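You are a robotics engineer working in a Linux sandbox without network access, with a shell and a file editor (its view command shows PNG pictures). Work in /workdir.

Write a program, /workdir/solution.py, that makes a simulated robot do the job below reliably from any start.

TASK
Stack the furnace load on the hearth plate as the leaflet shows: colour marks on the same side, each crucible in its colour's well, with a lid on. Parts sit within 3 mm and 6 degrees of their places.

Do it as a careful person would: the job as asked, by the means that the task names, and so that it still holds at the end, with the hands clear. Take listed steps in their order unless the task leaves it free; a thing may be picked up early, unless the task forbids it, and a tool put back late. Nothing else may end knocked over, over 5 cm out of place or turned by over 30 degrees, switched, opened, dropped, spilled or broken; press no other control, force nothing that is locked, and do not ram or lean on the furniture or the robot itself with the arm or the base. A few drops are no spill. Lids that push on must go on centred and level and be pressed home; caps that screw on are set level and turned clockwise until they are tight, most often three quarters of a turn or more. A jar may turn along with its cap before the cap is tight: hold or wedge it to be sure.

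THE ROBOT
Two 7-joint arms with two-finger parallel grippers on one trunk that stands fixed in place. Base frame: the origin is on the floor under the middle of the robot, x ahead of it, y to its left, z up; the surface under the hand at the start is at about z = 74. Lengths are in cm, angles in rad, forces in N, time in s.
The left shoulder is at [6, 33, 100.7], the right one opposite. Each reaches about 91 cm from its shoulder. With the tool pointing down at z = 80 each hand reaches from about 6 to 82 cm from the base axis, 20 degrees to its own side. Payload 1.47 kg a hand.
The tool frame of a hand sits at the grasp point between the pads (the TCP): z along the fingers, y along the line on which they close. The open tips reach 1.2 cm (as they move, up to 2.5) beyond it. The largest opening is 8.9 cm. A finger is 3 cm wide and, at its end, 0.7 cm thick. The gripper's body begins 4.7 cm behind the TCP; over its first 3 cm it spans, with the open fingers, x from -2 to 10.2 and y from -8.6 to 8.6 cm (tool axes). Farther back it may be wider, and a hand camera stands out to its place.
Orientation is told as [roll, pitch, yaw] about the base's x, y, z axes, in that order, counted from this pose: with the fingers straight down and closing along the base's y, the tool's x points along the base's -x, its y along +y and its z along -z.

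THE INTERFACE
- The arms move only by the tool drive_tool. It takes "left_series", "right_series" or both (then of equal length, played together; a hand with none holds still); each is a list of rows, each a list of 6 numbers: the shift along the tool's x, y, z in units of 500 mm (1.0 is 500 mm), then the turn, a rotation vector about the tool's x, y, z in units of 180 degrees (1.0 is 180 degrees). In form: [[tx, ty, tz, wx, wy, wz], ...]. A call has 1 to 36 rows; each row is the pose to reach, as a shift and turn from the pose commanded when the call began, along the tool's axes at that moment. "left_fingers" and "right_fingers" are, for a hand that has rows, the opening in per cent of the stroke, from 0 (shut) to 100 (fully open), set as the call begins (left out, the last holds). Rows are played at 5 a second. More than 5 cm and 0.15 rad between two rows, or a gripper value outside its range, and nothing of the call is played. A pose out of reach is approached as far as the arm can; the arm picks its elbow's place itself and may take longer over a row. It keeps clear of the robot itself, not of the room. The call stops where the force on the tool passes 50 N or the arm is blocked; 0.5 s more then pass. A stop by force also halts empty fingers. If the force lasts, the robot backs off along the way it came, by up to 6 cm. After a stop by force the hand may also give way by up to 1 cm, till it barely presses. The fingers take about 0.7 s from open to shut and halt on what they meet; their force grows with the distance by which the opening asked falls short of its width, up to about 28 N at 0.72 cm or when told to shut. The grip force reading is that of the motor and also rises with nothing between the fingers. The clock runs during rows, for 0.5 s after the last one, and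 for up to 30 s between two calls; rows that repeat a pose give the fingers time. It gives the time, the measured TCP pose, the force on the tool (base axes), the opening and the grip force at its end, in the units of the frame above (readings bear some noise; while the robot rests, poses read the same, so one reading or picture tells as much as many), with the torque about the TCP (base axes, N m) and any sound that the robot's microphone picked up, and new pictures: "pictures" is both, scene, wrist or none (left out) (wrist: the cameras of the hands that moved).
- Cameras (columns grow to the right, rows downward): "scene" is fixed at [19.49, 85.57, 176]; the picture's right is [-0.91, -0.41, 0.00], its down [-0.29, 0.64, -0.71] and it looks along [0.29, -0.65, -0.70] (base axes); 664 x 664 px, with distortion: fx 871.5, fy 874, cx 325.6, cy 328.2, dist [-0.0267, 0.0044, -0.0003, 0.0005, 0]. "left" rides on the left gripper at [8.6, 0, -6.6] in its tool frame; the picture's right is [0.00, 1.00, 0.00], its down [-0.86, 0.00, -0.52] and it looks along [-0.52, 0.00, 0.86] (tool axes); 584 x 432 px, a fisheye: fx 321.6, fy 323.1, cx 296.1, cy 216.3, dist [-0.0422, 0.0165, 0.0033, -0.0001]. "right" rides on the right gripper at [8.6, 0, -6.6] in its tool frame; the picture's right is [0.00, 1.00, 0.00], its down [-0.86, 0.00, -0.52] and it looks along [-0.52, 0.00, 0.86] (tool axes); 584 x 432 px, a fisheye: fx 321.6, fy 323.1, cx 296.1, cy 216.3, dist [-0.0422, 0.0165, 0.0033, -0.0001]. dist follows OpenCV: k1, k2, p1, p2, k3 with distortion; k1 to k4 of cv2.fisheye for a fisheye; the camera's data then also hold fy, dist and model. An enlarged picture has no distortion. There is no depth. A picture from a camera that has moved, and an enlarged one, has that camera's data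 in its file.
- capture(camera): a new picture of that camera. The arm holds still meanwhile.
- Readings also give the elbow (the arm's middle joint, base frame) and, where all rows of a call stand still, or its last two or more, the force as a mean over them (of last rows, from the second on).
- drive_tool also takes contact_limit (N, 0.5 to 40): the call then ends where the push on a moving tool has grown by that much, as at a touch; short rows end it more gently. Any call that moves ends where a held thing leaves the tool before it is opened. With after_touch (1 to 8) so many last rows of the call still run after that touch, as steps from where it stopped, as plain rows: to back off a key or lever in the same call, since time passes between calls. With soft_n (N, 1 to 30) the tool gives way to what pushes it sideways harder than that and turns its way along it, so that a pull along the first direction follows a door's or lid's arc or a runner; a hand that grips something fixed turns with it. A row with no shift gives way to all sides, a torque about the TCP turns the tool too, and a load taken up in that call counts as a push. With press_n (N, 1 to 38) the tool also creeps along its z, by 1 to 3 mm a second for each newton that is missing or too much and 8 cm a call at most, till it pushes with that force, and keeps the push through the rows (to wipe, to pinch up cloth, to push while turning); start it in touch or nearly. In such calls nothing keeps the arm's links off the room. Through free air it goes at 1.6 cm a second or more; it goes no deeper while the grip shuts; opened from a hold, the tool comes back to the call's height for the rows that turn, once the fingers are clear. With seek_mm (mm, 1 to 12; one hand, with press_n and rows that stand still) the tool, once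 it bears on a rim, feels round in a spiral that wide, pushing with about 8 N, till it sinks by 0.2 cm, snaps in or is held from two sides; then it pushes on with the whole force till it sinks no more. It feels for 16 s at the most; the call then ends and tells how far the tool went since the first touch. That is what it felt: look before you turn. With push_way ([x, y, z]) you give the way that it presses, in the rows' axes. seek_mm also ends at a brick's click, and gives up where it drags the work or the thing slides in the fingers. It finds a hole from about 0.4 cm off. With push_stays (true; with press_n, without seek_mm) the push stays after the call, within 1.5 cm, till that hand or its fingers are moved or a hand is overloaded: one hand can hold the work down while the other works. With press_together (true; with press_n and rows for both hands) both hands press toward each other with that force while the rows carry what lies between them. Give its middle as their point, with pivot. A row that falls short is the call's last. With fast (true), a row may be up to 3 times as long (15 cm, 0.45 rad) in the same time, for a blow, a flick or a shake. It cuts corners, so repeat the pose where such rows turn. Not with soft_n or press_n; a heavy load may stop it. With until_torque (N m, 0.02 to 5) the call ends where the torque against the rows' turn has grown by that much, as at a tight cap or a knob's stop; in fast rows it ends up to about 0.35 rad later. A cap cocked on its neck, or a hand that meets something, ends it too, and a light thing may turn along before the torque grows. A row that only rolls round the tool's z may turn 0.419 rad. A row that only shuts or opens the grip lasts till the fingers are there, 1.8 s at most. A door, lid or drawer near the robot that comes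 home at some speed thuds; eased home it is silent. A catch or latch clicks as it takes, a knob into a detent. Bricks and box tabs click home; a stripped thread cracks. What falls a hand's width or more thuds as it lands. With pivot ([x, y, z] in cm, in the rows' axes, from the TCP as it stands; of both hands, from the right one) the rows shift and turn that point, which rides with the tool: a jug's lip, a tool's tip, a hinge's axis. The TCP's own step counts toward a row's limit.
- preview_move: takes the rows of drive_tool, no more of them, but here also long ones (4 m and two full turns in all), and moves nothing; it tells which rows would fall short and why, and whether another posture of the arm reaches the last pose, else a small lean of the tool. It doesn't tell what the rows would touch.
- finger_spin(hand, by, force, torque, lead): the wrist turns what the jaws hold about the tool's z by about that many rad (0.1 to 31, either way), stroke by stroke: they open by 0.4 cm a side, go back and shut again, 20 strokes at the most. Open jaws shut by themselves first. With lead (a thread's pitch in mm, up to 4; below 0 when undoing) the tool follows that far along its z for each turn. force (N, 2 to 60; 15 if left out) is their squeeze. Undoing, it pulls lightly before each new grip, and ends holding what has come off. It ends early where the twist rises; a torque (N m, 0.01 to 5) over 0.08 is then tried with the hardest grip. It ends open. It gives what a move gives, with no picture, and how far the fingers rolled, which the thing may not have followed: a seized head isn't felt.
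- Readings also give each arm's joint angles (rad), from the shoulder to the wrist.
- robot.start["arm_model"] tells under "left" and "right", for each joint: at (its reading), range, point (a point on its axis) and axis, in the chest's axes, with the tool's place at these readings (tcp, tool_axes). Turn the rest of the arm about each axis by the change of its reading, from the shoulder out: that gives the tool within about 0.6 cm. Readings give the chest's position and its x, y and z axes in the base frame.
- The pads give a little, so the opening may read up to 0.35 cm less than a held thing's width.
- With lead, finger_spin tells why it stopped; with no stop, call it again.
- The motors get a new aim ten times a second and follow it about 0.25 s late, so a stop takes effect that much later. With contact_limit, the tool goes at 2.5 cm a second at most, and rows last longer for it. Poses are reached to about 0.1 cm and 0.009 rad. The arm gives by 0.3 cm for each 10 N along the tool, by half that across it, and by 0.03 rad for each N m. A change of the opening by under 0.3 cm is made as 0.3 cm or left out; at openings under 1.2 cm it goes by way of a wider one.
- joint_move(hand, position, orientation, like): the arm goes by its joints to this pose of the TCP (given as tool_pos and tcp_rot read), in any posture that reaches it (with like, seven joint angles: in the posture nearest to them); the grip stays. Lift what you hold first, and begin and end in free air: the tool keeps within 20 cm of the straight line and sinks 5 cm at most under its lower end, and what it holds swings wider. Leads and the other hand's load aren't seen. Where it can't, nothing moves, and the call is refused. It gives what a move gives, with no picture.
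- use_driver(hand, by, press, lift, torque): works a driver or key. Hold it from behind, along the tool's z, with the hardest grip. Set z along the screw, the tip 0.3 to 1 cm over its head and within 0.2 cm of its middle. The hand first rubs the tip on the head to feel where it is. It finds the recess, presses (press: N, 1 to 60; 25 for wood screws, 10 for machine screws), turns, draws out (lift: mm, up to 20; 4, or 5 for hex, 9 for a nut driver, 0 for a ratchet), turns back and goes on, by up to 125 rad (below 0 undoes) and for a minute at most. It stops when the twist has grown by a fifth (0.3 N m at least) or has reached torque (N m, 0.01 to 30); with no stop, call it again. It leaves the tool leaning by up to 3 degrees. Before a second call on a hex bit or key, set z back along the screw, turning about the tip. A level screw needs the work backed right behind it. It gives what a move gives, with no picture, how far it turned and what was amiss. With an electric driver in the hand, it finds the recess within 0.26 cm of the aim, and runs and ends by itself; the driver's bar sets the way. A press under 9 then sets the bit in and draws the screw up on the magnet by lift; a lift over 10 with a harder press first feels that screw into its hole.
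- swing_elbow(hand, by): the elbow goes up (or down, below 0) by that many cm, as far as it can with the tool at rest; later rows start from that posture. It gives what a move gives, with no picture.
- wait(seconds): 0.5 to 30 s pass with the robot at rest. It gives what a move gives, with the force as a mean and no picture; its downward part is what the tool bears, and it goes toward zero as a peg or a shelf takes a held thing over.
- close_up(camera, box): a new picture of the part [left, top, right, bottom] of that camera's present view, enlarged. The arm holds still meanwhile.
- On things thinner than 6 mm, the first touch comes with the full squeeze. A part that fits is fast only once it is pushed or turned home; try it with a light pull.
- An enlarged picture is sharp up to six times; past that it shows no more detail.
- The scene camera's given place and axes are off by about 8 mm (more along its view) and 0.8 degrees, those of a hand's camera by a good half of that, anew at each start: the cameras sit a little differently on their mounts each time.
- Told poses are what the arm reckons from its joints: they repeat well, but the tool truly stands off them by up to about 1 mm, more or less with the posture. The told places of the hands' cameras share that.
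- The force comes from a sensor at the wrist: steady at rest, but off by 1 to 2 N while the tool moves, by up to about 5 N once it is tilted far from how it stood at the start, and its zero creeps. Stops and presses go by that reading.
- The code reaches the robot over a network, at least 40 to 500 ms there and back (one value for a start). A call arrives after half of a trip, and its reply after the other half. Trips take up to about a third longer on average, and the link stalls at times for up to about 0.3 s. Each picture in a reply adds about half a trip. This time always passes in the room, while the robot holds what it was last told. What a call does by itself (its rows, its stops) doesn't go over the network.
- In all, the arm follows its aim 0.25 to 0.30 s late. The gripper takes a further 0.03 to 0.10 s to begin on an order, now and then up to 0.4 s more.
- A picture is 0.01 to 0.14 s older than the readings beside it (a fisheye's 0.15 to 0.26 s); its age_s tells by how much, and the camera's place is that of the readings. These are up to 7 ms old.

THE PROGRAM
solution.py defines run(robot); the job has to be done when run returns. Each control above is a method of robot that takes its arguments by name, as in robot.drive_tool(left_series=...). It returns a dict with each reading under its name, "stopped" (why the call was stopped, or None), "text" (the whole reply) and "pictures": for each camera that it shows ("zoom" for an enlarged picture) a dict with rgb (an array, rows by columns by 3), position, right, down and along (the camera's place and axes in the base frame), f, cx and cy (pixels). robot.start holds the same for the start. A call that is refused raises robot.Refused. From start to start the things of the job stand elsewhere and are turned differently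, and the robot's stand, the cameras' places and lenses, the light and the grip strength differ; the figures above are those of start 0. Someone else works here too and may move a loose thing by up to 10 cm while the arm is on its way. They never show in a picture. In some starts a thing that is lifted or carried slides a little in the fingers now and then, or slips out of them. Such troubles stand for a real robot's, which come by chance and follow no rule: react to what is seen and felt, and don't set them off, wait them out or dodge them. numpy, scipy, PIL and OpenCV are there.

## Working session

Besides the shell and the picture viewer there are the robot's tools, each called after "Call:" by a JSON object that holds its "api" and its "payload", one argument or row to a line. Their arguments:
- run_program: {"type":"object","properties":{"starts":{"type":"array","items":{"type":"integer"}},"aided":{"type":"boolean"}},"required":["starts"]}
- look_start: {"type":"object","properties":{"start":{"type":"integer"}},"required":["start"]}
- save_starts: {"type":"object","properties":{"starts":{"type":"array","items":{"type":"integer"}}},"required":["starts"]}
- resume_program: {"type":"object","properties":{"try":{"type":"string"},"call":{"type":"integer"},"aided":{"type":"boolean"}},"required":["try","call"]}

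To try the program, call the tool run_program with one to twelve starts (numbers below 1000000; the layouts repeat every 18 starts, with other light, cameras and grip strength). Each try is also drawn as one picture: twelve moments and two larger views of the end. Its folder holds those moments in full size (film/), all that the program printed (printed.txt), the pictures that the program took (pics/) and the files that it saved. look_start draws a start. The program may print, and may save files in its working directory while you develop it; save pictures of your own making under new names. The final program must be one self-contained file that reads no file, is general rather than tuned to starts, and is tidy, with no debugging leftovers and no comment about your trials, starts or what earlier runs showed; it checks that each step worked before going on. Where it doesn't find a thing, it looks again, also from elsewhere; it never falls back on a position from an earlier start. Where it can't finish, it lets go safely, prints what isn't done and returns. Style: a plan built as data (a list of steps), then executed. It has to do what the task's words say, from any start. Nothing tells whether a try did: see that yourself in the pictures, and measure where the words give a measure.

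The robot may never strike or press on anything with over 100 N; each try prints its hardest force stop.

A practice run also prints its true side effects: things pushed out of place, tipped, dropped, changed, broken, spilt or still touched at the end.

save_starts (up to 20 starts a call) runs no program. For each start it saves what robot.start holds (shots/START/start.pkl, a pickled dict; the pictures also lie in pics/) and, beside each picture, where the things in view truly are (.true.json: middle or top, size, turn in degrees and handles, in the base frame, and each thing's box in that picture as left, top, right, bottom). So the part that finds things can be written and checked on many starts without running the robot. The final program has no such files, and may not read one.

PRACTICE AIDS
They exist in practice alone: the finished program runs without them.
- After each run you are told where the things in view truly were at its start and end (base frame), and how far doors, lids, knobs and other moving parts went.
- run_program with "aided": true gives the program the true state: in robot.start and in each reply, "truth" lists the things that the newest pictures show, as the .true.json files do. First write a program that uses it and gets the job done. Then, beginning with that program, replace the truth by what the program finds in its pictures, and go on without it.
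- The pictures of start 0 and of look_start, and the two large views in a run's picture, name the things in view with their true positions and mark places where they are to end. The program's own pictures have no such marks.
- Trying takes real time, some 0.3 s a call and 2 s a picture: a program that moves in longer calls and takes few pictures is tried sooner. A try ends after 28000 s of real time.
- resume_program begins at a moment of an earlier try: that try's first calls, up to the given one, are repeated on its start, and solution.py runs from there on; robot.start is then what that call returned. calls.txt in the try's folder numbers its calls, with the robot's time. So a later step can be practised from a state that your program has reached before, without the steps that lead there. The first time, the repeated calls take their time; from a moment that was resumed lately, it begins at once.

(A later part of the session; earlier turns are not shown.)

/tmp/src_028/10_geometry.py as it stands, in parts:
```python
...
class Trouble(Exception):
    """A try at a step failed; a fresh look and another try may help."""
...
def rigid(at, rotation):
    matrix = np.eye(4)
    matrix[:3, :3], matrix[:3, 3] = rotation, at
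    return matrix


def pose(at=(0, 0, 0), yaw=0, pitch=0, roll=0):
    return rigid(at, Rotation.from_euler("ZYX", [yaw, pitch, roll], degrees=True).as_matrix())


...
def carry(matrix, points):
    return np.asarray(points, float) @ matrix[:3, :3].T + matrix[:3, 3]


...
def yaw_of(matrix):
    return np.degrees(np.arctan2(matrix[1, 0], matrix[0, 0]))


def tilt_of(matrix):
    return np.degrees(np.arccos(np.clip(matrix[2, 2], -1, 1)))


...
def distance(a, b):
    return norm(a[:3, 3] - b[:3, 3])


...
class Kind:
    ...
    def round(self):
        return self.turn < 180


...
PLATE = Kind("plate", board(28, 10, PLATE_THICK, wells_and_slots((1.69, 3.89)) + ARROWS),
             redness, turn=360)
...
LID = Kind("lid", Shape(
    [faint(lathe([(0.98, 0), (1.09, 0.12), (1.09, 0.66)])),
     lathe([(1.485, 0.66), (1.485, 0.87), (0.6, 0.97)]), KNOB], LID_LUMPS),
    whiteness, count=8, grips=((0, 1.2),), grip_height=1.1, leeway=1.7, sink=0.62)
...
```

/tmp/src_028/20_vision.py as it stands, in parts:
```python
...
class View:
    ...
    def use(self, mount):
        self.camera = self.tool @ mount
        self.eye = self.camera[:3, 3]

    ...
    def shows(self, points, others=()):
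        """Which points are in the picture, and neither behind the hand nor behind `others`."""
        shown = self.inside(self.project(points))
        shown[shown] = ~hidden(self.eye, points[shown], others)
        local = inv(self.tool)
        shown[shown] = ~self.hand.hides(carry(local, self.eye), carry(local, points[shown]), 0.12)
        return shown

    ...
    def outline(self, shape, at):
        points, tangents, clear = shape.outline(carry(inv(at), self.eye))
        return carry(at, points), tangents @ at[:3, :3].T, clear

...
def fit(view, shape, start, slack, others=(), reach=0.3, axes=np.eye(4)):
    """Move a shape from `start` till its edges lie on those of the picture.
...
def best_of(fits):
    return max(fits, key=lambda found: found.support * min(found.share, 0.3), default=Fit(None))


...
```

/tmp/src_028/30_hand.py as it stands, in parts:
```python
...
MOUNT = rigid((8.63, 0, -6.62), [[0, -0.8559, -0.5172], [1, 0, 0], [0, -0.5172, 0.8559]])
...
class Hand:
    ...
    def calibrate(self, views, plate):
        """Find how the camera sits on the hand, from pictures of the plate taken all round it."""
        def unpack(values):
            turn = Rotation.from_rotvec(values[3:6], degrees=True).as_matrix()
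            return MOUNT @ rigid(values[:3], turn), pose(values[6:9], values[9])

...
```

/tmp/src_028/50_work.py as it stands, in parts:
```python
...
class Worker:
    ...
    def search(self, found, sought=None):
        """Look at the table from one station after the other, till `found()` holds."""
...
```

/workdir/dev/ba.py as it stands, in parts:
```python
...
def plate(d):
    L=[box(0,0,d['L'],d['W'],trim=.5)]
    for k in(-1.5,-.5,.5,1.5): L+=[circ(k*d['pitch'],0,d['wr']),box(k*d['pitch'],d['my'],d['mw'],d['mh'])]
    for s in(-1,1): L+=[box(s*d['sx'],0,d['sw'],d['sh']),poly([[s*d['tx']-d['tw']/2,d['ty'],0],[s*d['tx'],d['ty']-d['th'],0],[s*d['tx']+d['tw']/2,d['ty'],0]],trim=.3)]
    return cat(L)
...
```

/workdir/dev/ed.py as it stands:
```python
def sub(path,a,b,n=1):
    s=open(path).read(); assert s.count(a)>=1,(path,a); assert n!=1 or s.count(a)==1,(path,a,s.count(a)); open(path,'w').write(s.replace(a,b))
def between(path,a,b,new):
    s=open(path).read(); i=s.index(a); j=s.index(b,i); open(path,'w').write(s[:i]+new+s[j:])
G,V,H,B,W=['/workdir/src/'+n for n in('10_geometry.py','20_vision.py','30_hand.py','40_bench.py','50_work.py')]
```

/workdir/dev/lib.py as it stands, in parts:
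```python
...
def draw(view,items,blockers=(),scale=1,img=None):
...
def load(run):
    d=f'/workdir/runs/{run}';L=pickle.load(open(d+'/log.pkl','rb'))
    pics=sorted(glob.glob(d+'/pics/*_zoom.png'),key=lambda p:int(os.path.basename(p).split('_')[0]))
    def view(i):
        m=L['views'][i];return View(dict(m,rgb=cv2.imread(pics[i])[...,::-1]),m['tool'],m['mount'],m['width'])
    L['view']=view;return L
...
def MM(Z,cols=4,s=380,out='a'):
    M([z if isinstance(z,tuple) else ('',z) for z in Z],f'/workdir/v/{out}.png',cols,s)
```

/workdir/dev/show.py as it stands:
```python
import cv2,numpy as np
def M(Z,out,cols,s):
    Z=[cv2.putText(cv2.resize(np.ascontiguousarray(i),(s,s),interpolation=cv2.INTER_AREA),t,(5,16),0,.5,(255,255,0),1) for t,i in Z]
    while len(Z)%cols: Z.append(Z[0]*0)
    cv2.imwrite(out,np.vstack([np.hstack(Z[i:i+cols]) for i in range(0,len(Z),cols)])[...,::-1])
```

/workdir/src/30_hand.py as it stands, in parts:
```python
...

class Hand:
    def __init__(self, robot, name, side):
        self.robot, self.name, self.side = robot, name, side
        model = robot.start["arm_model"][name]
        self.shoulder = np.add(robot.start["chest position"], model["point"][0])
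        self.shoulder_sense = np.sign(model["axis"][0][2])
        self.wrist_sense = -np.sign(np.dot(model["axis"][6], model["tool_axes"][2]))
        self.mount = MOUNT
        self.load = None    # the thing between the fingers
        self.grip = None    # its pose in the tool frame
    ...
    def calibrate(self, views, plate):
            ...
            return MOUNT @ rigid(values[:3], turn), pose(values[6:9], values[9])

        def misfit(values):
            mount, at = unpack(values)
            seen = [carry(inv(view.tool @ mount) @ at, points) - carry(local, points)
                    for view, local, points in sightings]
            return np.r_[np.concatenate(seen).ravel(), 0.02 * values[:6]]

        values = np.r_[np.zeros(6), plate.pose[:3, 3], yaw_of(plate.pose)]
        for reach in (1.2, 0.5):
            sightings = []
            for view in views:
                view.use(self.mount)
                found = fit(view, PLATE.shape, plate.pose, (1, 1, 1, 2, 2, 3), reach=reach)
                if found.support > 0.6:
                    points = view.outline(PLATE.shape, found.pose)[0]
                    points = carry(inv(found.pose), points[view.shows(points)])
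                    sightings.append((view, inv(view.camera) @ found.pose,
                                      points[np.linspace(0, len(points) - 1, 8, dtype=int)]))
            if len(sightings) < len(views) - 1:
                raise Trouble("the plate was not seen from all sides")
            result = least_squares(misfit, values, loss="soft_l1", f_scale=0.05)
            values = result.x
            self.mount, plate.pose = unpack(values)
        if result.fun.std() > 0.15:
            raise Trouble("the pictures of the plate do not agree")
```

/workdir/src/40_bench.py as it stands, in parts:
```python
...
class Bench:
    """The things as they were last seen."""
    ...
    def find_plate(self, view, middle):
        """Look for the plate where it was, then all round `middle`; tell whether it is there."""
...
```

View /workdir/v/a.png

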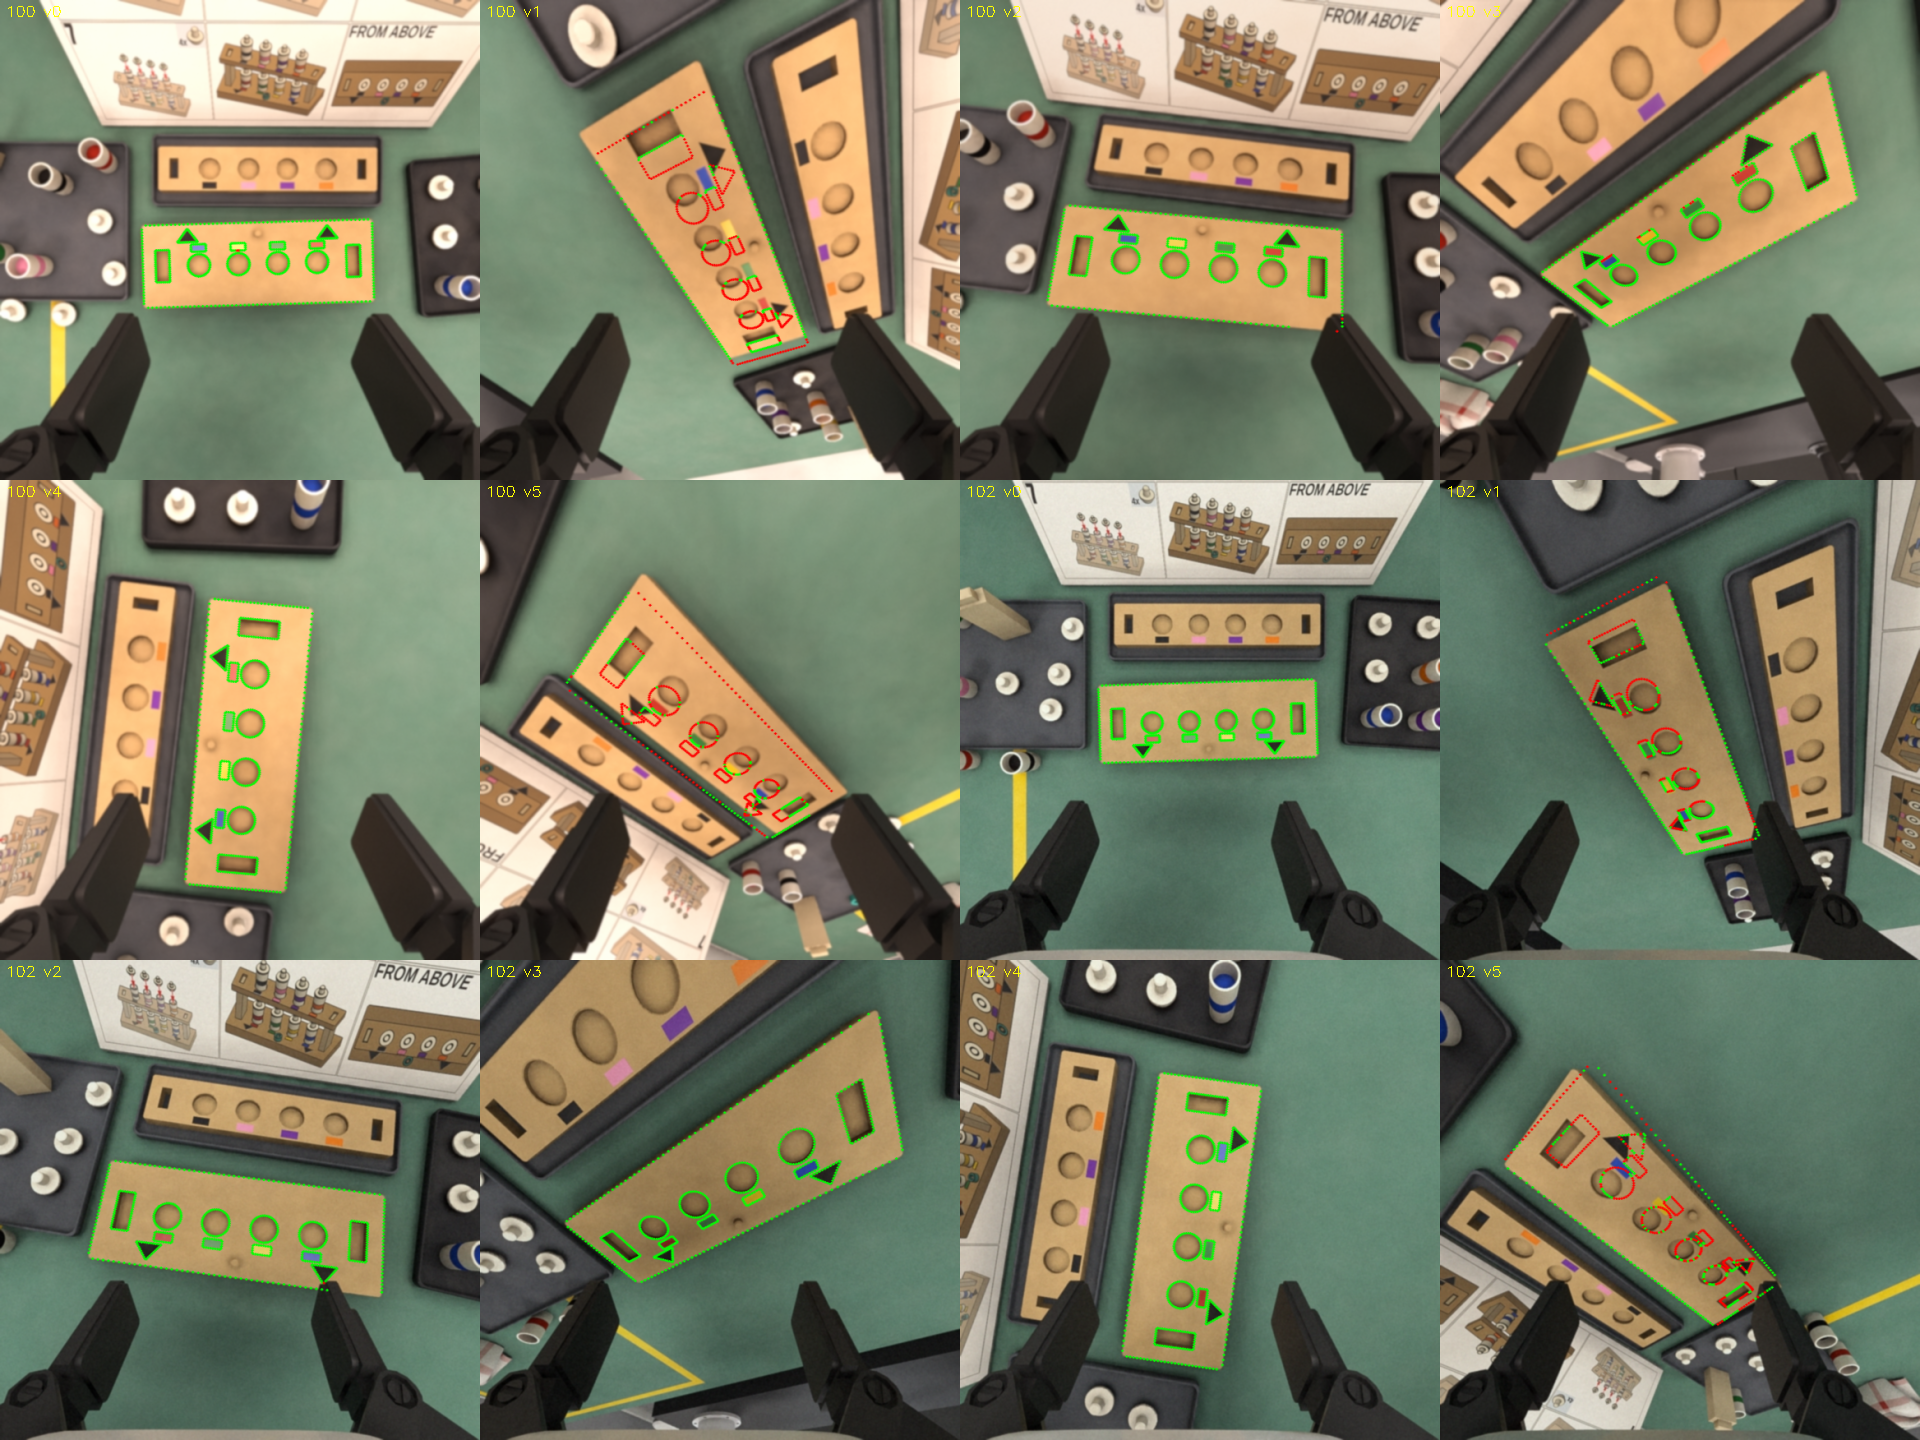

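```bash
cd /workdir && cat > /tmp/e.py <<'E'
import sys; sys.path.insert(0,'dev')
from ed import *
between(H,'''        values = np.r_[np.zeros(6), plate.pose[:3, 3], yaw_of(plate.pose)]
''','''        if result.fun.std() > 0.15:''','''        values = np.r_[np.zeros(6), plate.pose[:3, 3], yaw_of(plate.pose)]
        for reach, needed in ((1.2, 2), (0.8, 3), (0.5, len(views) - 1)):
            for view in views:
                view.use(self.mount)
            sightings = [seen for view in views if (seen := sighting(view, plate.pose, reach))]
            if len(sightings) < needed:
                raise Trouble("the plate was not seen from all sides")
            result = least_squares(misfit, values, loss="soft_l1", f_scale=0.05)
            values = result.x
            self.mount, plate.pose = unpack(values)
''')
sub(H,'''class Hand:
''','''def sighting(view, near, reach):
    """The view, the plate's pose in its camera's frame and some points in sight; or None."""
    fits = []
    for x, y in product((0, -reach, reach), repeat=2):
        start = near @ pose((x, y, 0))
        fits.append(fit(view, PLATE.shape, start, (1, 1, 1, 2, 2, 3), reach=reach))
        if fits[-1].support > 0.9:
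            break
    found = best_of(fits)
    if found.support < 0.7:
        return None
    points = view.outline(PLATE.shape, found.pose)[0]
    points = carry(inv(found.pose), points[view.shows(points)])
    return view, inv(view.camera) @ found.pose, points[::len(points) // 8]


class Hand:
''')
E
python /tmp/e.py; cat > dev/t60.py <<'E'
import sys; sys.path.insert(0,'dev')
import lib
from lib import *
from types import SimpleNamespace as NS
s=pickle.load(open(sorted(glob.glob('/workdir/shots/*/start.pkl'))[0],'rb'))
M0=MOUNT.copy(); rng=np.random.default_rng(int(sys.argv[2]))
sig=float(sys.argv[1])
for d in sorted(sum((glob.glob('runs/'+p) for p in sys.argv[3:]),[])):
    run=d[5:]; L=load(run)
    ids=sorted({f['view'] for f in L['fits'] if 'calibrate' in f['who']})
    v0=L['view'](0)
    out=[]
    for trial in range(3 if sig else 1):
        err=rigid(rng.normal(0,sig,3),Rotation.from_rotvec(rng.normal(0,sig,3),degrees=True).as_matrix())
        lib.MOUNT=M0@err
        h=Hand(NS(start=s),'left',1); h.mount=lib.MOUNT; v0.use(h.mount); b=Bench()
        if not b.find_plate(v0,(60,0)): out.append(f'NOPLATE {err[:3,3]}'); continue
        try:
            h.calibrate([L['view'](i) for i in ids[:5]],b.built['plate'])
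            m=inv(M0)@h.mount; out.append(f"{m[:3,3].round(2)} {b.built['plate'].pose[:3,3].round(2)}")
        except Trouble as t: out.append(f'FAIL {t} {err[:3,3]}')
    print(run,*out,sep=' | ',flush=True)
E
python dev/t60.py 0 0 '029_*' & python dev/t60.py 0.7 1 '029_*' > /tmp/o2; wait; cat /tmp/o2; grep -h mount runs/029*/out.txt | cut -c1-120
```

```text
029_start100 | [-0.6   0.3   1.37] [59.85 -1.82 76.14]
029_start101 | [-0.15  0.06 -0.78] [63.51 -8.27 76.08]
029_start102 | [ 0.65 -0.25 -0.58] [63.71 -1.72 76.17]
029_start103 | [-0.25 -0.17 -0.09] [ 62.61 -12.18  76.17]
029_start104 | [-0.19  0.28  0.34] [57.77  5.82 76.2 ]
029_start105 | [0.31 0.32 0.38] [56.16 -7.26 76.15]
029_start106 | [-0.33 -0.17  0.39] [56.74 -4.55 76.18]
029_start107 | [ 0.09 -0.14 -0.71] [62.85  2.1  76.16]
029_start108 | [ 0.23 -0.27  0.11] [55.87 -3.37 76.2 ]
029_start109 | [-0.2   0.13 -0.47] [56.48 -7.22 76.15]
029_start110 | [-0.24  0.35 -0.68] [59.38  3.79 76.14]
029_start111 | [-0.01 -0.16 -1.11] [56.46 -1.98 76.15]
029_start100 | [-0.6   0.3   1.37] [59.85 -1.82 76.14] | [-0.6   0.3   1.37] [59.85 -1.82 76.14] | [-0.6   0.3   1.37] [59.85 -1.82 76.14]
029_start101 | [-0.15  0.06 -0.78] [63.51 -8.27 76.08] | FAIL the plate was not seen from all sides [-1.898 -1.322 -0.122] | [-0.15  0.06 -0.78] [63.51 -8.27 76.08]
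029_start102 | [ 0.65 -0.25 -0.58] [63.71 -1.72 76.17] | [ 0.65 -0.25 -0.58] [63.71 -1.72 76.17] | [ 0.65 -0.25 -0.58] [63.71 -1.72 76.17]
029_start103 | [-0.25 -0.17 -0.09] [ 62.61 -12.18  76.17] | [-0.25 -0.17 -0.09] [ 62.61 -12.18  76.17] | [-0.25 -0.17 -0.09] [ 62.61 -12.18  76.17]
029_start104 | [-0.19  0.28  0.34] [57.77  5.82 76.2 ] | [-0.19  0.28  0.34] [57.77  5.82 76.2 ] | [-0.19  0.28  0.34] [57.77  5.82 76.2 ]
029_start105 | [0.31 0.32 0.38] [56.16 -7.26 76.15] | [0.31 0.32 0.38] [56.16 -7.26 76.15] | [0.31 0.32 0.38] [56.16 -7.26 76.15]
029_start106 | [-0.33 -0.17  0.39] [56.74 -4.55 76.18] | [-0.33 -0.17  0.39] [56.74 -4.55 76.18] | NOPLATE [ 1.067 -1.067 -1.726]
029_start107 | [ 0.09 -0.14 -0.71] [62.85  2.1  76.16] | [ 0.09 -0.14 -0.71] [62.85  2.1  76.16] | [ 0.09 -0.14 -0.71] [62.85  2.1  76.16]
029_start108 | [ 0.23 -0.27  0.11] [55.87 -3.37 76.2 ] | [ 0.23 -0.27  0.11] [55.87 -3.37 76.2 ] | [ 0.23 -0.27  0.11] [55.87 -3.37 76.2 ]
029_start109 | [-0.2   0.13 -0.47] [56.48 -7.22 76.15] | [-0.2   0.13 -0.47] [56.48 -7.22 76.15] | [-0.2   0.13 -0.47] [56.48 -7.22 76.15]
029_start110 | [-0.24  0.35 -0.68] [59.38  3.79 76.14] | [-0.24  0.35 -0.69] [59.38  3.79 76.14] | [-0.24  0.35 -0.68] [59.38  3.79 76.14]
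029_start111 | [-0.   -0.16 -1.11] [56.46 -1.98 76.15] | [-0.01 -0.16 -1.11] [56.46 -1.98 76.15] | [-0.01 -0.16 -1.11] [56.46 -1.98 76.15]
  43.2 mount left [-0.15 0.09 -0.77|-0.2 0.1 0.4] plate [63.51 -8.27 76.08|-87.6 0.0 0.0]
  67.2 mount right [0.17 -0.24 -0.75|-0.2 -0.0 0.3] plate [63.50 -8.30 76.16|-87.5 0.0 0.0]
  39.9 mount left [-0.25 -0.16 -0.09|-0.2 -0.2 -0.1] plate [62.61 -12.18 76.18|-90.9 0.0 0.0]
  63.4 mount right [0.20 0.53 0.41|-0.1 0.2 -0.4] plate [62.65 -12.18 76.10|-90.5 0.0 0.0]
  42.3 mount left [-0.20 0.27 0.35|-0.3 -0.2 0.1] plate [57.77 5.82 76.20|-98.0 0.0 0.0]
  66.6 mount right [-0.26 0.01 0.63|-0.4 -0.4 0.2] plate [57.82 5.91 76.20|-98.0 0.0 0.0]
  41.7 mount left [0.29 0.33 0.38|-0.0 0.1 -0.7] plate [56.16 -7.27 76.15|-85.2 0.0 0.0]
  67.8 mount right [-0.14 0.24 -0.45|-0.2 -0.2 -0.3] plate [56.18 -7.20 76.16|-84.9 0.0 0.0]
  43.5 mount left [-0.33 -0.15 0.39|-0.0 0.1 0.4] plate [56.74 -4.55 76.18|-89.0 0.0 0.0]
  68.7 mount right [-1.05 -0.49 -0.08|-0.3 0.2 -0.2] plate [56.89 -4.56 76.34|-89.0 0.0 0.0]
  42.4 mount left [0.09 -0.13 -0.71|-0.1 -0.1 -0.1] plate [62.85 2.10 76.16|-83.1 0.0 0.0]
  69.5 mount right [-0.66 0.49 1.03|-0.1 0.2 0.1] plate [62.82 2.11 76.23|-82.8 0.0 0.0]
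  43.3 mount left [0.22 -0.28 0.11|0.1 -0.2 -0.3] plate [55.87 -3.37 76.20|-93.1 0.0 0.0]
  68.0 mount right [0.07 0.18 -0.02|-0.2 -0.3 -0.3] plate [55.97 -3.39 76.25|-93.1 0.0 0.0]
  44.6 mount left [-0.19 0.14 -0.47|-0.2 -0.3 0.2] plate [56.48 -7.22 76.14|-94.7 0.0 0.0]
  73.1 mount right [-0.17 -0.30 0.25|-0.2 0.2 0.2] plate [56.51 -7.29 76.12|-94.6 0.0 0.0]
  44.5 mount left [-0.25 0.36 -0.68|0.2 0.1 0.4] plate [59.38 3.78 76.13|-88.4 0.0 0.0]
  70.3 mount right [-0.28 0.24 -0.02|0.1 0.1 -0.1] plate [59.33 3.76 76.15|-88.3 0.0 0.0]
  46.1 mount left [-0.01 -0.15 -1.11|-0.1 0.0 0.2] plate [56.46 -1.98 76.15|71.4 0.0 0.0]
  72.4 mount right [-0.11 0.21 -0.96|0.5 -0.2 -0.3] plate [56.49 -1.99 76.15|71.4 0.0 0.0]
```

```bash
cd /workdir && python - <<'E'
import glob,re,numpy as np
D={}
for f in sorted(glob.glob('runs/*/out.txt')):
    st=f.split('start')[1].split('/')[0]
    for l in open(f):
        m=re.search(r'mount (left|right) \[([-\d. ]+)\|([-\d. ]+)\]',l)
        if m: D[st,m[1]]=[float(x) for x in (m[2]+' '+m[3]).split()]
A=np.array(list(D.values())); np.set_printoptions(precision=2,suppress=True)
print(len(A),A.mean(0),A.std(0),abs(A).max(0))
E
cat > dev/t61.py <<'E'
import sys; sys.path.insert(0,'dev')
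import lib
from lib import *
import re
from types import SimpleNamespace as NS
s=pickle.load(open(sorted(glob.glob('/workdir/shots/*/start.pkl'))[0],'rb'))
M0=MOUNT.copy()
for d in sorted(sum((glob.glob('runs/'+p) for p in sys.argv[1:]),[])):
    run=d[5:]; L=load(run)
    ids=sorted({f['view'] for f in L['fits'] if 'calibrate' in f['who']})
    v0=L['view'](0); V=[L['view'](i) for i in ids[:5]]
    def go(m):
        lib.MOUNT=m
        h=Hand(NS(start=s),'left',1); h.mount=lib.MOUNT; v0.use(h.mount); b=Bench()
        if not b.find_plate(v0,(60,0)): return 'NOPLATE'
        try: h.calibrate(V,b.built['plate']); return h.mount
        except Trouble as t: return 'FAIL'
    T=go(M0); out=[]
    for e in ((0,0,2),(0,0,-2),(0,0,2.6),(0,0,-2.6),(1.5,0,0),(-1.5,0,0),(0,1.4,0),(0,-1.4,0),(1,1,1.5),(-1,1,-1.5),(-1,-1,1.5),(1,-1,-1.5)):
        r=go(T@pose(e)); out.append(r if isinstance(r,str) else round(distance(r,T),2))
    print(run,*out,flush=True)
E
python dev/t61.py '029_start10[0-3]' & python dev/t61.py '029_start10[4-7]' ; wait
```

```text
96 [-0.07 -0.   -0.13 -0.14  0.    0.07] [0.29 0.26 0.48 0.29 0.29 0.3 ] [1.05 0.57 1.27 0.8  1.   0.9 ]
029_start104 0.0 NOPLATE 0.0 NOPLATE 0.0 0.0 0.0 0.0 0.0 0.0 0.0 0.0
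029_start100 NOPLATE 0.0 0.0 NOPLATE 0.0 0.0 0.0 0.0 0.0 0.0 0.0 0.0
029_start105 0.0 0.0 NOPLATE NOPLATE 0.0 0.0 0.0 0.0 0.0 0.0 0.0 0.0
029_start101 0.0 0.0 0.0 0.0 0.0 0.0 0.0 0.0 0.0 0.0 0.0 NOPLATE
029_start106 0.0 0.0 NOPLATE NOPLATE 0.0 0.0 0.0 0.0 0.0 0.0 0.0 0.0
029_start102 0.0 0.0 0.0 NOPLATE 0.0 0.0 0.0 0.0 0.0 0.0 0.0 0.01
029_start107 0.0 0.0 0.0 NOPLATE 0.0 0.0 0.0 0.0 0.0 0.0 0.0 NOPLATE
029_start103 0.0 0.0 NOPLATE 0.0 0.0 0.0 0.0 0.0 0.0 0.0 0.0 NOPLATE
```

```bash
cd /workdir && ctx(){ grep -n -B$3 -A$4 -m1 -E "$2" runs/029_start$1/out.txt | cut -c1-175; echo; }; ctx 101 'cannot be placed' 12 22; ctx 110 'does not go into' 16 14
```

```text
327- 714.2     v104 sight_base crucible [63.44 -5.89 82.77|-57.7 0.0 0.0] d [-0.02  0.1   0.04] tool [ 0.15 -0.1   8.25] s0.86 sh0.62
328- 717.7   c362 right {'contact_limit': 4} [63.42, -5.96, 89.28] w 1.18 F [-1.0, -1.1, 0.5] TOUCH 
329- 717.7   SHORT lid of the pink crucible [-0.01 -0.02 -0.1 ]
330- 719.1   c363 right {'right_fingers': 22.247191011235955} [63.42, -5.96, 89.28] w 1.98 F [-0.8, -1.2, 0.2]  
331- 720.3   SITS lid of the pink crucible True [0.01 -0.02 -0.04|135.3 -1.5 -0.3] s0.86 sh1.00
332- 720.3 == STEP lid of the purple crucible
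333- 720.3   grasp left True [77.27 16.58 74.50|0.7 -0.0 -0.0] tool [-29. -10.  -0.] w 1.2 cost 8.2
334- 739.9   c369 left {'contact_limit': 4} [77.44, 16.44, 79.06] w 2.89 F [0.2, -0.6, -0.6]  
335- 739.9     v107 measure lid [77.25 16.50 74.47|0.8 -0.0 -0.0] d [-0.06 -0.01 -0.09] tool [-0.98  0.04  4.49] s1.00 sh0.97
336- 739.9     v107 measure lid [77.20 16.53 74.39|0.9 -0.0 -0.0] d [ 0.11 -0.1   0.23] tool [-1.05  0.04  4.56] s1.00 sh0.97
337- 741.3   c371 left {'contact_limit': 4} [77.41, 16.42, 78.27] w 2.89 F [0.1, -0.6, 0.1]  
338- 742.9   c372 left {'left_fingers': 0.0} [77.38, 16.4, 78.27] w 1.22 F [0.4, -0.1, -0.2]  
339: 742.9 !! put the part cannot be placed as it is held
340- 742.9 == STEP lid of the purple crucible
341- 742.9 !! put the part cannot be placed as it is held
342- 742.9 == STEP lid of the purple crucible
343- 742.9 !! set aside
344- 755.0   c375 left {'contact_limit': 4} [51.58, -8.94, 78.83] w 1.22 F [0.4, -0.5, -0.6]  
345- 757.0   c376 left {'contact_limit': 4} [51.59, -8.93, 77.87] w 1.22 F [0.7, -0.7, -0.2] TOUCH 
346- 758.4   c377 left {'left_fingers': 22.696629213483146} [51.59, -8.93, 77.87] w 2.09 F [0.4, -0.5, -0.5]  
347- 759.6   grasp right True [51.48 -8.82 74.07|-12.3 -0.2 0.1] tool [48. -0. -0.] w 1.2 cost 1.5
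348- 777.0   c383 right {'contact_limit': 4} [51.5, -8.9, 78.38] w 2.85 F [-0.8, -0.6, 0.2]  
349- 777.0     v109 measure lid [51.52 -8.87 74.19|-12.4 -0.0 0.0] d [-0.22 -0.21 -0.38] tool [0.05 0.01 4.19] s0.97 sh0.95
350- 777.0     v109 measure lid [51.48 -8.91 74.12|-12.4 -0.0 0.0] d [-0.01  0.01 -0.04] tool [-0.01  0.01  4.26] s0.95 sh0.95
351- 778.4   c385 right {'contact_limit': 4} [51.52, -8.89, 77.76] w 2.85 F [-0.9, -1.1, 0.2]  
352- 780.0   c386 right {'right_fingers': 0.0} [51.52, -8.89, 77.77] w 1.22 F [-0.6, -1.1, 0.3]  
353- 784.0     v110 grip [0.02 0.00 3.60|59.7 0.3 0.1] d [-0.01 -0.01 -0.01] s0.93 rival 0.72 
354- 784.0     v110 sight_base crucible [63.52 -10.77 82.75|62.2 0.0 0.0] d [-0.03 -0.06  0.03] tool [ 0.03  0.01 10.09] s0.95 sh0.78
355- 786.0   c390 right {'contact_limit': 4} [63.53, -10.81, 90.92] w 1.22 F [-0.5, -0.9, 0.1]  
356- 786.0     v111 grip [0.01 -0.01 3.61|59.7 0.3 0.2] d [-0.01 -0.   -0.01] s1.00 rival 0.68 
357- 786.0     v111 sight_base crucible [63.54 -10.71 82.79|62.1 0.0 0.0] d [0.02 0.06 0.04] tool [ 0.13 -0.02  8.13] s0.91 sh0.60
358- 789.4   c393 right {'contact_limit': 4} [63.62, -10.65, 89.31] w 1.22 F [-1.2, -1.3, 3.3]  
359- 789.4   SHORT lid of the purple crucible [ 0.05  0.05 -0.06]
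360- 790.9   c394 right {'right_fingers': 22.696629213483146} [63.58, -10.69, 89.14] w 2.09 F [-0.6, -1.2, 1.3]  
361- 792.1   SITS lid of the purple crucible True [0.06 -0.09 -0.04|-60.1 -0.7 1.1] s0.89 sh1.00

348- 735.5   SITS lid of the purple crucible True [0.11 -0.06 -0.04|30.0 -1.4 -0.2] s0.96 sh1.00
349- 735.5 == STEP lid of the orange crucible
350- 735.5   grasp left True [54.19 34.86 74.45|0.5 -15.8 -1.3] tool [  1. -16.  -1.] w 1.2 cost 3.9
351- 752.2   c382 left {'contact_limit': 4} [53.12, 34.87, 78.54] w 2.88 F [0.3, -0.7, 0.3]  
352- 752.2     v113 measure lid [53.84 34.94 74.54|0.8 -0.0 -0.0] d [ 0.19  0.05 -0.01] tool [-0.4  -0.08  4.04] s0.79 sh0.94
353- 752.2     v113 measure lid [53.75 34.94 74.32|0.4 -0.0 0.0] d [0.28 0.06 0.17] tool [-0.56 -0.07  4.23] s0.68 sh0.95
354- 753.8   c384 left {'contact_limit': 4} [53.19, 34.91, 77.87] w 2.88 F [0.3, -0.4, 0.4]  
355- 755.2   c385 left {'left_fingers': 0.0} [53.16, 34.9, 77.9] w 1.2 F [0.6, -0.3, 1.6]  
356- 760.8     v114 grip [0.04 -0.00 2.22|-0.1 -0.0 -0.0] d [-0.01  0.01  1.39] s0.91 rival 0.75 SLID
357- 760.8     v114 sight_base crucible [59.51 -3.53 82.76|62.5 0.0 -0.0] d [-0.05 -0.14 -0.09] tool [ 0.14  0.1  10.13] s0.93 sh0.85
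358- 764.2   c390 left {'contact_limit': 4} [59.44, -3.51, 89.58] w 1.15 F [0.3, -0.2, 0.1]  
359- 764.2     v115 grip [0.04 -0.01 2.62|-0.1 -0.1 -0.0] d [ 0.01  0.01 -0.4 ] s0.88 rival 0.93 SLID
360- 764.2     v115 sight_base crucible [59.46 -3.46 82.76|62.5 0.0 -0.0] d [-0.05  0.08  0.  ] tool [-0.02 -0.06  6.82] s0.86 sh0.40
361- 766.7   c393 left {'contact_limit': 4} [59.41, -3.46, 89.39] w 1.15 F [0.5, -0.2, 1.0] TOUCH 
362- 769.7   c394 left {'press_n': 6, 'soft_n': 1} [59.46, -3.48, 89.36] w 1.15 F [-0.2, 0.0, 5.4]  
363- 786.6   c395 left {'press_n': 8, 'seek_mm': 3} [59.34, -3.36, 89.25] w 1.15 F [-0.2, -1.5, 8.7]  the left tool went since the first touch: [-0.1, 0.11, -0.11]
364: 786.6 !! put the part does not go into its place
365- 786.6 == STEP lid of the orange crucible
366- 789.9     v116 grip [0.05 -0.00 3.35|-0.1 0.1 -0.0] d [-0.01 -0.01 -0.73] s0.95 rival 0.89 SLID
367- 789.9     v116 sight_base crucible [59.47 -3.45 82.78|62.5 -0.0 -0.0] d [0.   0.01 0.02] tool [0.05 0.03 9.15] s0.90 sh0.69
368- 794.0   c401 left {'contact_limit': 4} [59.46, -3.39, 90.74] w 1.15 F [0.2, -0.1, 0.0]  
369- 794.0     v117 grip [0.05 0.02 3.37|-0.1 0.2 -0.0] d [-0.02 -0.   -0.02] s1.00 rival 0.76 
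370- 794.0     v117 sight_base crucible [59.47 -3.45 82.78|62.5 -0.0 -0.0] d [ 0.  0. -0.] tool [0.04 0.04 7.96] s0.92 sh0.55
371- 797.4   c404 left {'contact_limit': 4} [59.49, -3.39, 89.26] w 1.15 F [0.3, -0.1, 0.7] TOUCH 
372- 797.4   SHORT lid of the orange crucible [0.02 0.02 0.13]
373- 798.8   c405 left {'left_fingers': 21.91011235955056} [59.49, -3.39, 89.26] w 1.96 F [0.2, -0.1, 0.4]  
374- 800.0   SITS lid of the orange crucible True [0.10 0.02 0.03|-135.1 -1.1 -0.3] s0.99 sh1.00
375- 800.0 == SURVEY
376- 808.0   SITS lid of the black crucible True [0.16 -0.07 -0.01|-45.1 -0.4 -0.1] s1.00 sh1.00
377- 808.0   SITS lid of the pink crucible True [0.13 0.09 0.01|120.2 3.2 -0.9] s1.00 sh1.00
378- 808.0   SITS lid of the purple crucible True [0.11 -0.07 0.00|30.0 1.2 -0.6] s1.00 sh1.00
```

```bash
cd /workdir && ctx(){ grep -n -B$3 -A$4 -m1 -E "$2" runs/029_start$1/out.txt | cut -c1-175; echo; }; ctx 104 'not between' 6 5; ctx 106 'not between' 6 5; ctx 108 'not between' 6 5; ctx 107 'did not close' 9 6
```

```text
64- 190.8   SITS second prop True [-0.04 0.06 0.09|179.7 0.0 -0.1] s0.99 sh0.91
65- 190.8 == STEP firing ring
66- 190.8   grasp left True [64.87 46.66 74.26|0.3 -0.0 0.0] tool [30. -0.  0.] w 2.0 cost 2.8
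67- 207.4   c83 left {'contact_limit': 4} [64.97, 46.83, 77.93] w 3.12 F [0.1, 0.2, 0.4]  
68- 207.4     v25 measure ring [65.05 46.74 74.60|0.3 0.0 -0.0] d [ 0.06 -0.09 -0.01] tool [0.03 0.11 3.33] s0.30 sh1.00
69- 207.4     v25 measure ring [64.79 46.57 74.19|0.2 0.0 0.0] d [ 0.1  -0.07 -0.01] tool [-0.28  0.13  3.74] s0.30 sh1.00
70: 207.4 !! put the part is not between the fingers
71- 207.4 == STEP firing ring
72- 211.7   v26 refresh gone new ring(71.1,41.7,t0)
73- 211.7   grasp left True [71.08 41.73 74.60|-0.0 0.0 0.0] tool [15.  0.  0.] w 2.0 cost 2.6
74- 232.4   c92 left {'contact_limit': 4} [70.94, 41.74, 77.6] w 3.08 F [0.1, 0.3, 0.5]  
75- 232.4     v28 measure ring [71.15 41.79 74.65|0.2 0.0 -0.0] d [-0.08 -0.01  0.04] tool [ 0.23 -0.    2.95] s0.98 sh1.00

179- 447.8   SITS lid of the green crucible True [0.01 0.07 -0.05|119.8 -1.2 -0.0] s0.96 sh1.00
180- 447.8 == STEP lid of the yellow crucible
181- 447.8   grasp right True [64.57 -24.94 74.75|0.1 -0.0 -0.0] tool [15. -0. -0.] w 1.2 cost 1.5
182- 459.7   c209 right {'contact_limit': 4} [64.53, -24.98, 78.96] w 2.84 F [0.8, -0.2, 0.5]  
183- 459.7     v61 measure lid [64.60 -25.02 74.73|-0.0 0.0 -0.0] d [ 0.02 -0.03 -0.01] tool [0.06 0.06 4.23] s0.39 sh0.92
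184- 459.7     v61 measure lid [64.32 -25.20 74.35|-0.0 0.0 -0.0] d [ 0.08 -0.07  0.01] tool [-0.26  0.17  4.61] s0.35 sh0.96
185: 459.7 !! put the part is not between the fingers
186- 459.7 == STEP lid of the yellow crucible
187- 459.7   grasp right True [70.78 -24.64 74.77|-0.0 -0.0 -0.0] tool [-15.  -0.  -0.] w 1.2 cost 1.7
188- 464.6   v62 refresh gone new lid(66.0,-27.5,t0)
189- 464.6   grasp right True [70.75 -24.64 74.74|-0.5 -0.0 -0.0] tool [30. -0. -0.] w 1.2 cost 1.7
190- 478.9   c216 right {'contact_limit': 4} [70.75, -24.7, 78.95] w 2.87 F [0.8, -0.6, 0.6]  

144- 353.5   SITS blue crucible True [-0.04 0.11 0.09|-179.9 -0.0 0.0] s0.98 sh0.85
145- 353.5 == STEP lid of the red crucible
146- 353.5   grasp left True [64.67 17.98 74.26|0.2 -0.0 -0.0] tool [-15.  -0.  -0.] w 1.2 cost 1.3
147- 371.3   c172 left {'contact_limit': 4} [64.91, 18.02, 78.84] w 2.89 F [0.4, 0.1, -0.4]  
148- 371.3     v50 measure lid [65.06 18.04 74.65|0.3 0.0 -0.0] d [ 0.04  0.1  -0.  ] tool [ 0.15 -0.06  4.19] s0.06 sh0.96
149- 371.3     v50 measure lid [64.64 18.12 74.25|0.3 -0.0 -0.0] d [-0.04  0.08  0.  ] tool [-0.28 -0.03  4.59] s0.10 sh1.00
150: 371.3 !! put the part is not between the fingers
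151- 371.3 == STEP lid of the red crucible
152- 371.3   grasp left True [53.27 27.93 74.31|0.0 -3.2 0.6] tool [ 0. -3.  1.] w 1.2 cost 1.8
153- 382.7   c178 left {'contact_limit': 4} [53.1, 27.85, 78.49] w 2.89 F [0.9, -0.2, -0.4]  
154- 382.7     v52 measure lid [53.21 27.91 74.24|-0.8 -0.0 0.0] d [-0.3   0.03 -0.4 ] tool [ 0.1  -0.06  4.25] s0.99 sh0.97
155- 382.7     v52 measure lid [53.07 27.92 74.12|-0.0 -0.0 0.0] d [-0.08  0.02 -0.13] tool [-0.04 -0.07  4.37] s0.89 sh0.97

179- 421.1   SITS lid of the green crucible True [0.04 0.06 -0.06|44.7 -1.2 -0.4] s0.93 sh1.00
180- 421.1 == STEP lid of the yellow crucible
181- 421.1   grasp right True [69.83 -18.74 74.56|0.4 0.0 0.0] tool [15. -0.  0.] w 1.2 cost 1.6
182- 439.2   c203 right {'contact_limit': 4} [69.8, -18.74, 78.82] w 2.89 F [0.0, 0.2, -0.1]  
183- 439.2     v60 measure lid [69.89 -18.80 74.66|0.5 0.0 0.0] d [0.04 0.01 0.03] tool [0.08 0.08 4.16] s0.73 sh0.94
184- 439.2     v60 measure lid [69.49 -18.95 74.24|0.5 0.0 0.0] d [-0.05 -0.02  0.01] tool [-0.34  0.12  4.58] s0.71 sh0.98
185- 441.0   c205 right {'contact_limit': 4} [69.95, -18.79, 78.26] w 2.89 F [0.2, 0.1, -0.1]  
186- 442.7   c206 right {'right_fingers': 0.0} [69.94, -18.79, 78.26] w 0.0 F [0.0, 0.3, -0.1]  
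187- 444.4   c207 right {'right_fingers': 32.58426966292134} [69.94, -18.79, 78.26] w 2.89 F [0.0, 0.3, -0.1]  
188: 444.4 !! put the fingers did not close on the part
189- 444.4 == STEP lid of the yellow crucible
190- 444.4   grasp left True [74.38 29.52 74.60|0.6 -0.0 -0.0] tool [ 1. -0. -0.] w 1.2 cost 2.3
191- 462.6   c212 left {'contact_limit': 4} [74.4, 29.49, 78.81] w 2.93 F [-0.4, 0.4, 0.0]  
192- 462.6     v62 measure lid [74.40 29.53 74.55|-0.1 -0.0 0.0] d [-0.04 -0.01 -0.08] tool [ 0.02 -0.04  4.26] s0.97 sh0.95
193- 462.6     v62 measure lid [74.36 29.53 74.50|-0.1 0.0 0.0] d [ 0.27 -0.01  0.27] tool [-0.02 -0.04  4.31] s0.97 sh0.97
194- 464.1   c214 left {'contact_limit': 4} [74.43, 29.49, 78.02] w 2.93 F [-0.3, 0.1, 0.2]  
```

```bash
cd /workdir && cat > /tmp/a.py <<'E'
import sys; sys.path.insert(0,'dev')
from lib import *
Z=[]
for st,ids in ((110,(112,113,114,115,116,117)),(107,(59,60)),(106,(60,61)),(108,(49,50))):
    L=load(f'029_start{st}')
    for i in ids:
        v=L['view'](i)
        F=[f for f in L['fits'] if f['view']==i and f['kind']=='lid' and f['who'][0] in('measure','sight_load') and 'recognise' not in f['who']]
        if st==110 and i in(113,114,115):
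            for f in F: print(i,f['pose'][:3,3],round(tilt_of(f['pose'])),round(f['support'],2),(inv(v.tool)@f['pose'])[:3,3])
        it=[(LID.shape,max(F,key=lambda f:f['support'])['pose'])] if F else []
        Z.append((f'{st} v{i}',draw(v,it)))
MM(Z,4,460)
E
python /tmp/a.py
```

```text
113 [53.844 34.944 74.543] 0 0.79 [-0.404 -0.08   4.042]
113 [53.749 34.936 74.321] 0 0.68 [-0.556 -0.073  4.229]
113 [54.064 34.935 74.285] 15 0.99 [-0.263 -0.07   4.35 ]
113 [54.082 34.939 74.318] 15 0.97 [-0.238 -0.073  4.324]
113 [54.073 34.936 74.302] 15 0.97 [-0.251 -0.071  4.336]
113 [54.08  34.938 74.313] 15 0.97 [-0.241 -0.073  4.328]
113 [54.077 34.939 74.312] 15 0.97 [-0.244 -0.074  4.328]
113 [54.076 34.936 74.308] 15 0.97 [-0.246 -0.071  4.331]
114 [59.465 -3.373 89.351] 0 0.75 [ 0.043 -0.023  3.539]
114 [59.454 -3.368 89.335] 0 0.72 [ 0.031 -0.022  3.555]
114 [59.473 -3.399 88.418] 0 0.56 [ 0.06  -0.004  4.472]
114 [59.463 -3.403 88.173] 0 0.57 [0.053 0.004 4.717]
114 [59.477 -3.379 89.37 ] 0 0.73 [ 0.057 -0.023  3.52 ]
114 [59.457 -3.385 90.278] 0 0.71 [ 0.044 -0.008  2.612]
114 [59.452 -3.392 90.671] 0 0.91 [ 0.043 -0.     2.219]
114 [59.456 -3.396 88.046] 0 0.63 [0.043 0.002 4.844]
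115 [59.48  -3.527 87.384] 0 0.75 [ 0.039 -0.003  2.196]
115 [59.49  -3.523 86.957] 0 0.88 [ 0.045 -0.011  2.624]
115 [59.474 -3.536 86.728] 0 0.67 [0.036 0.007 2.852]
115 [59.483 -3.548 86.104] 0 0.93 [0.049 0.013 3.476]
```

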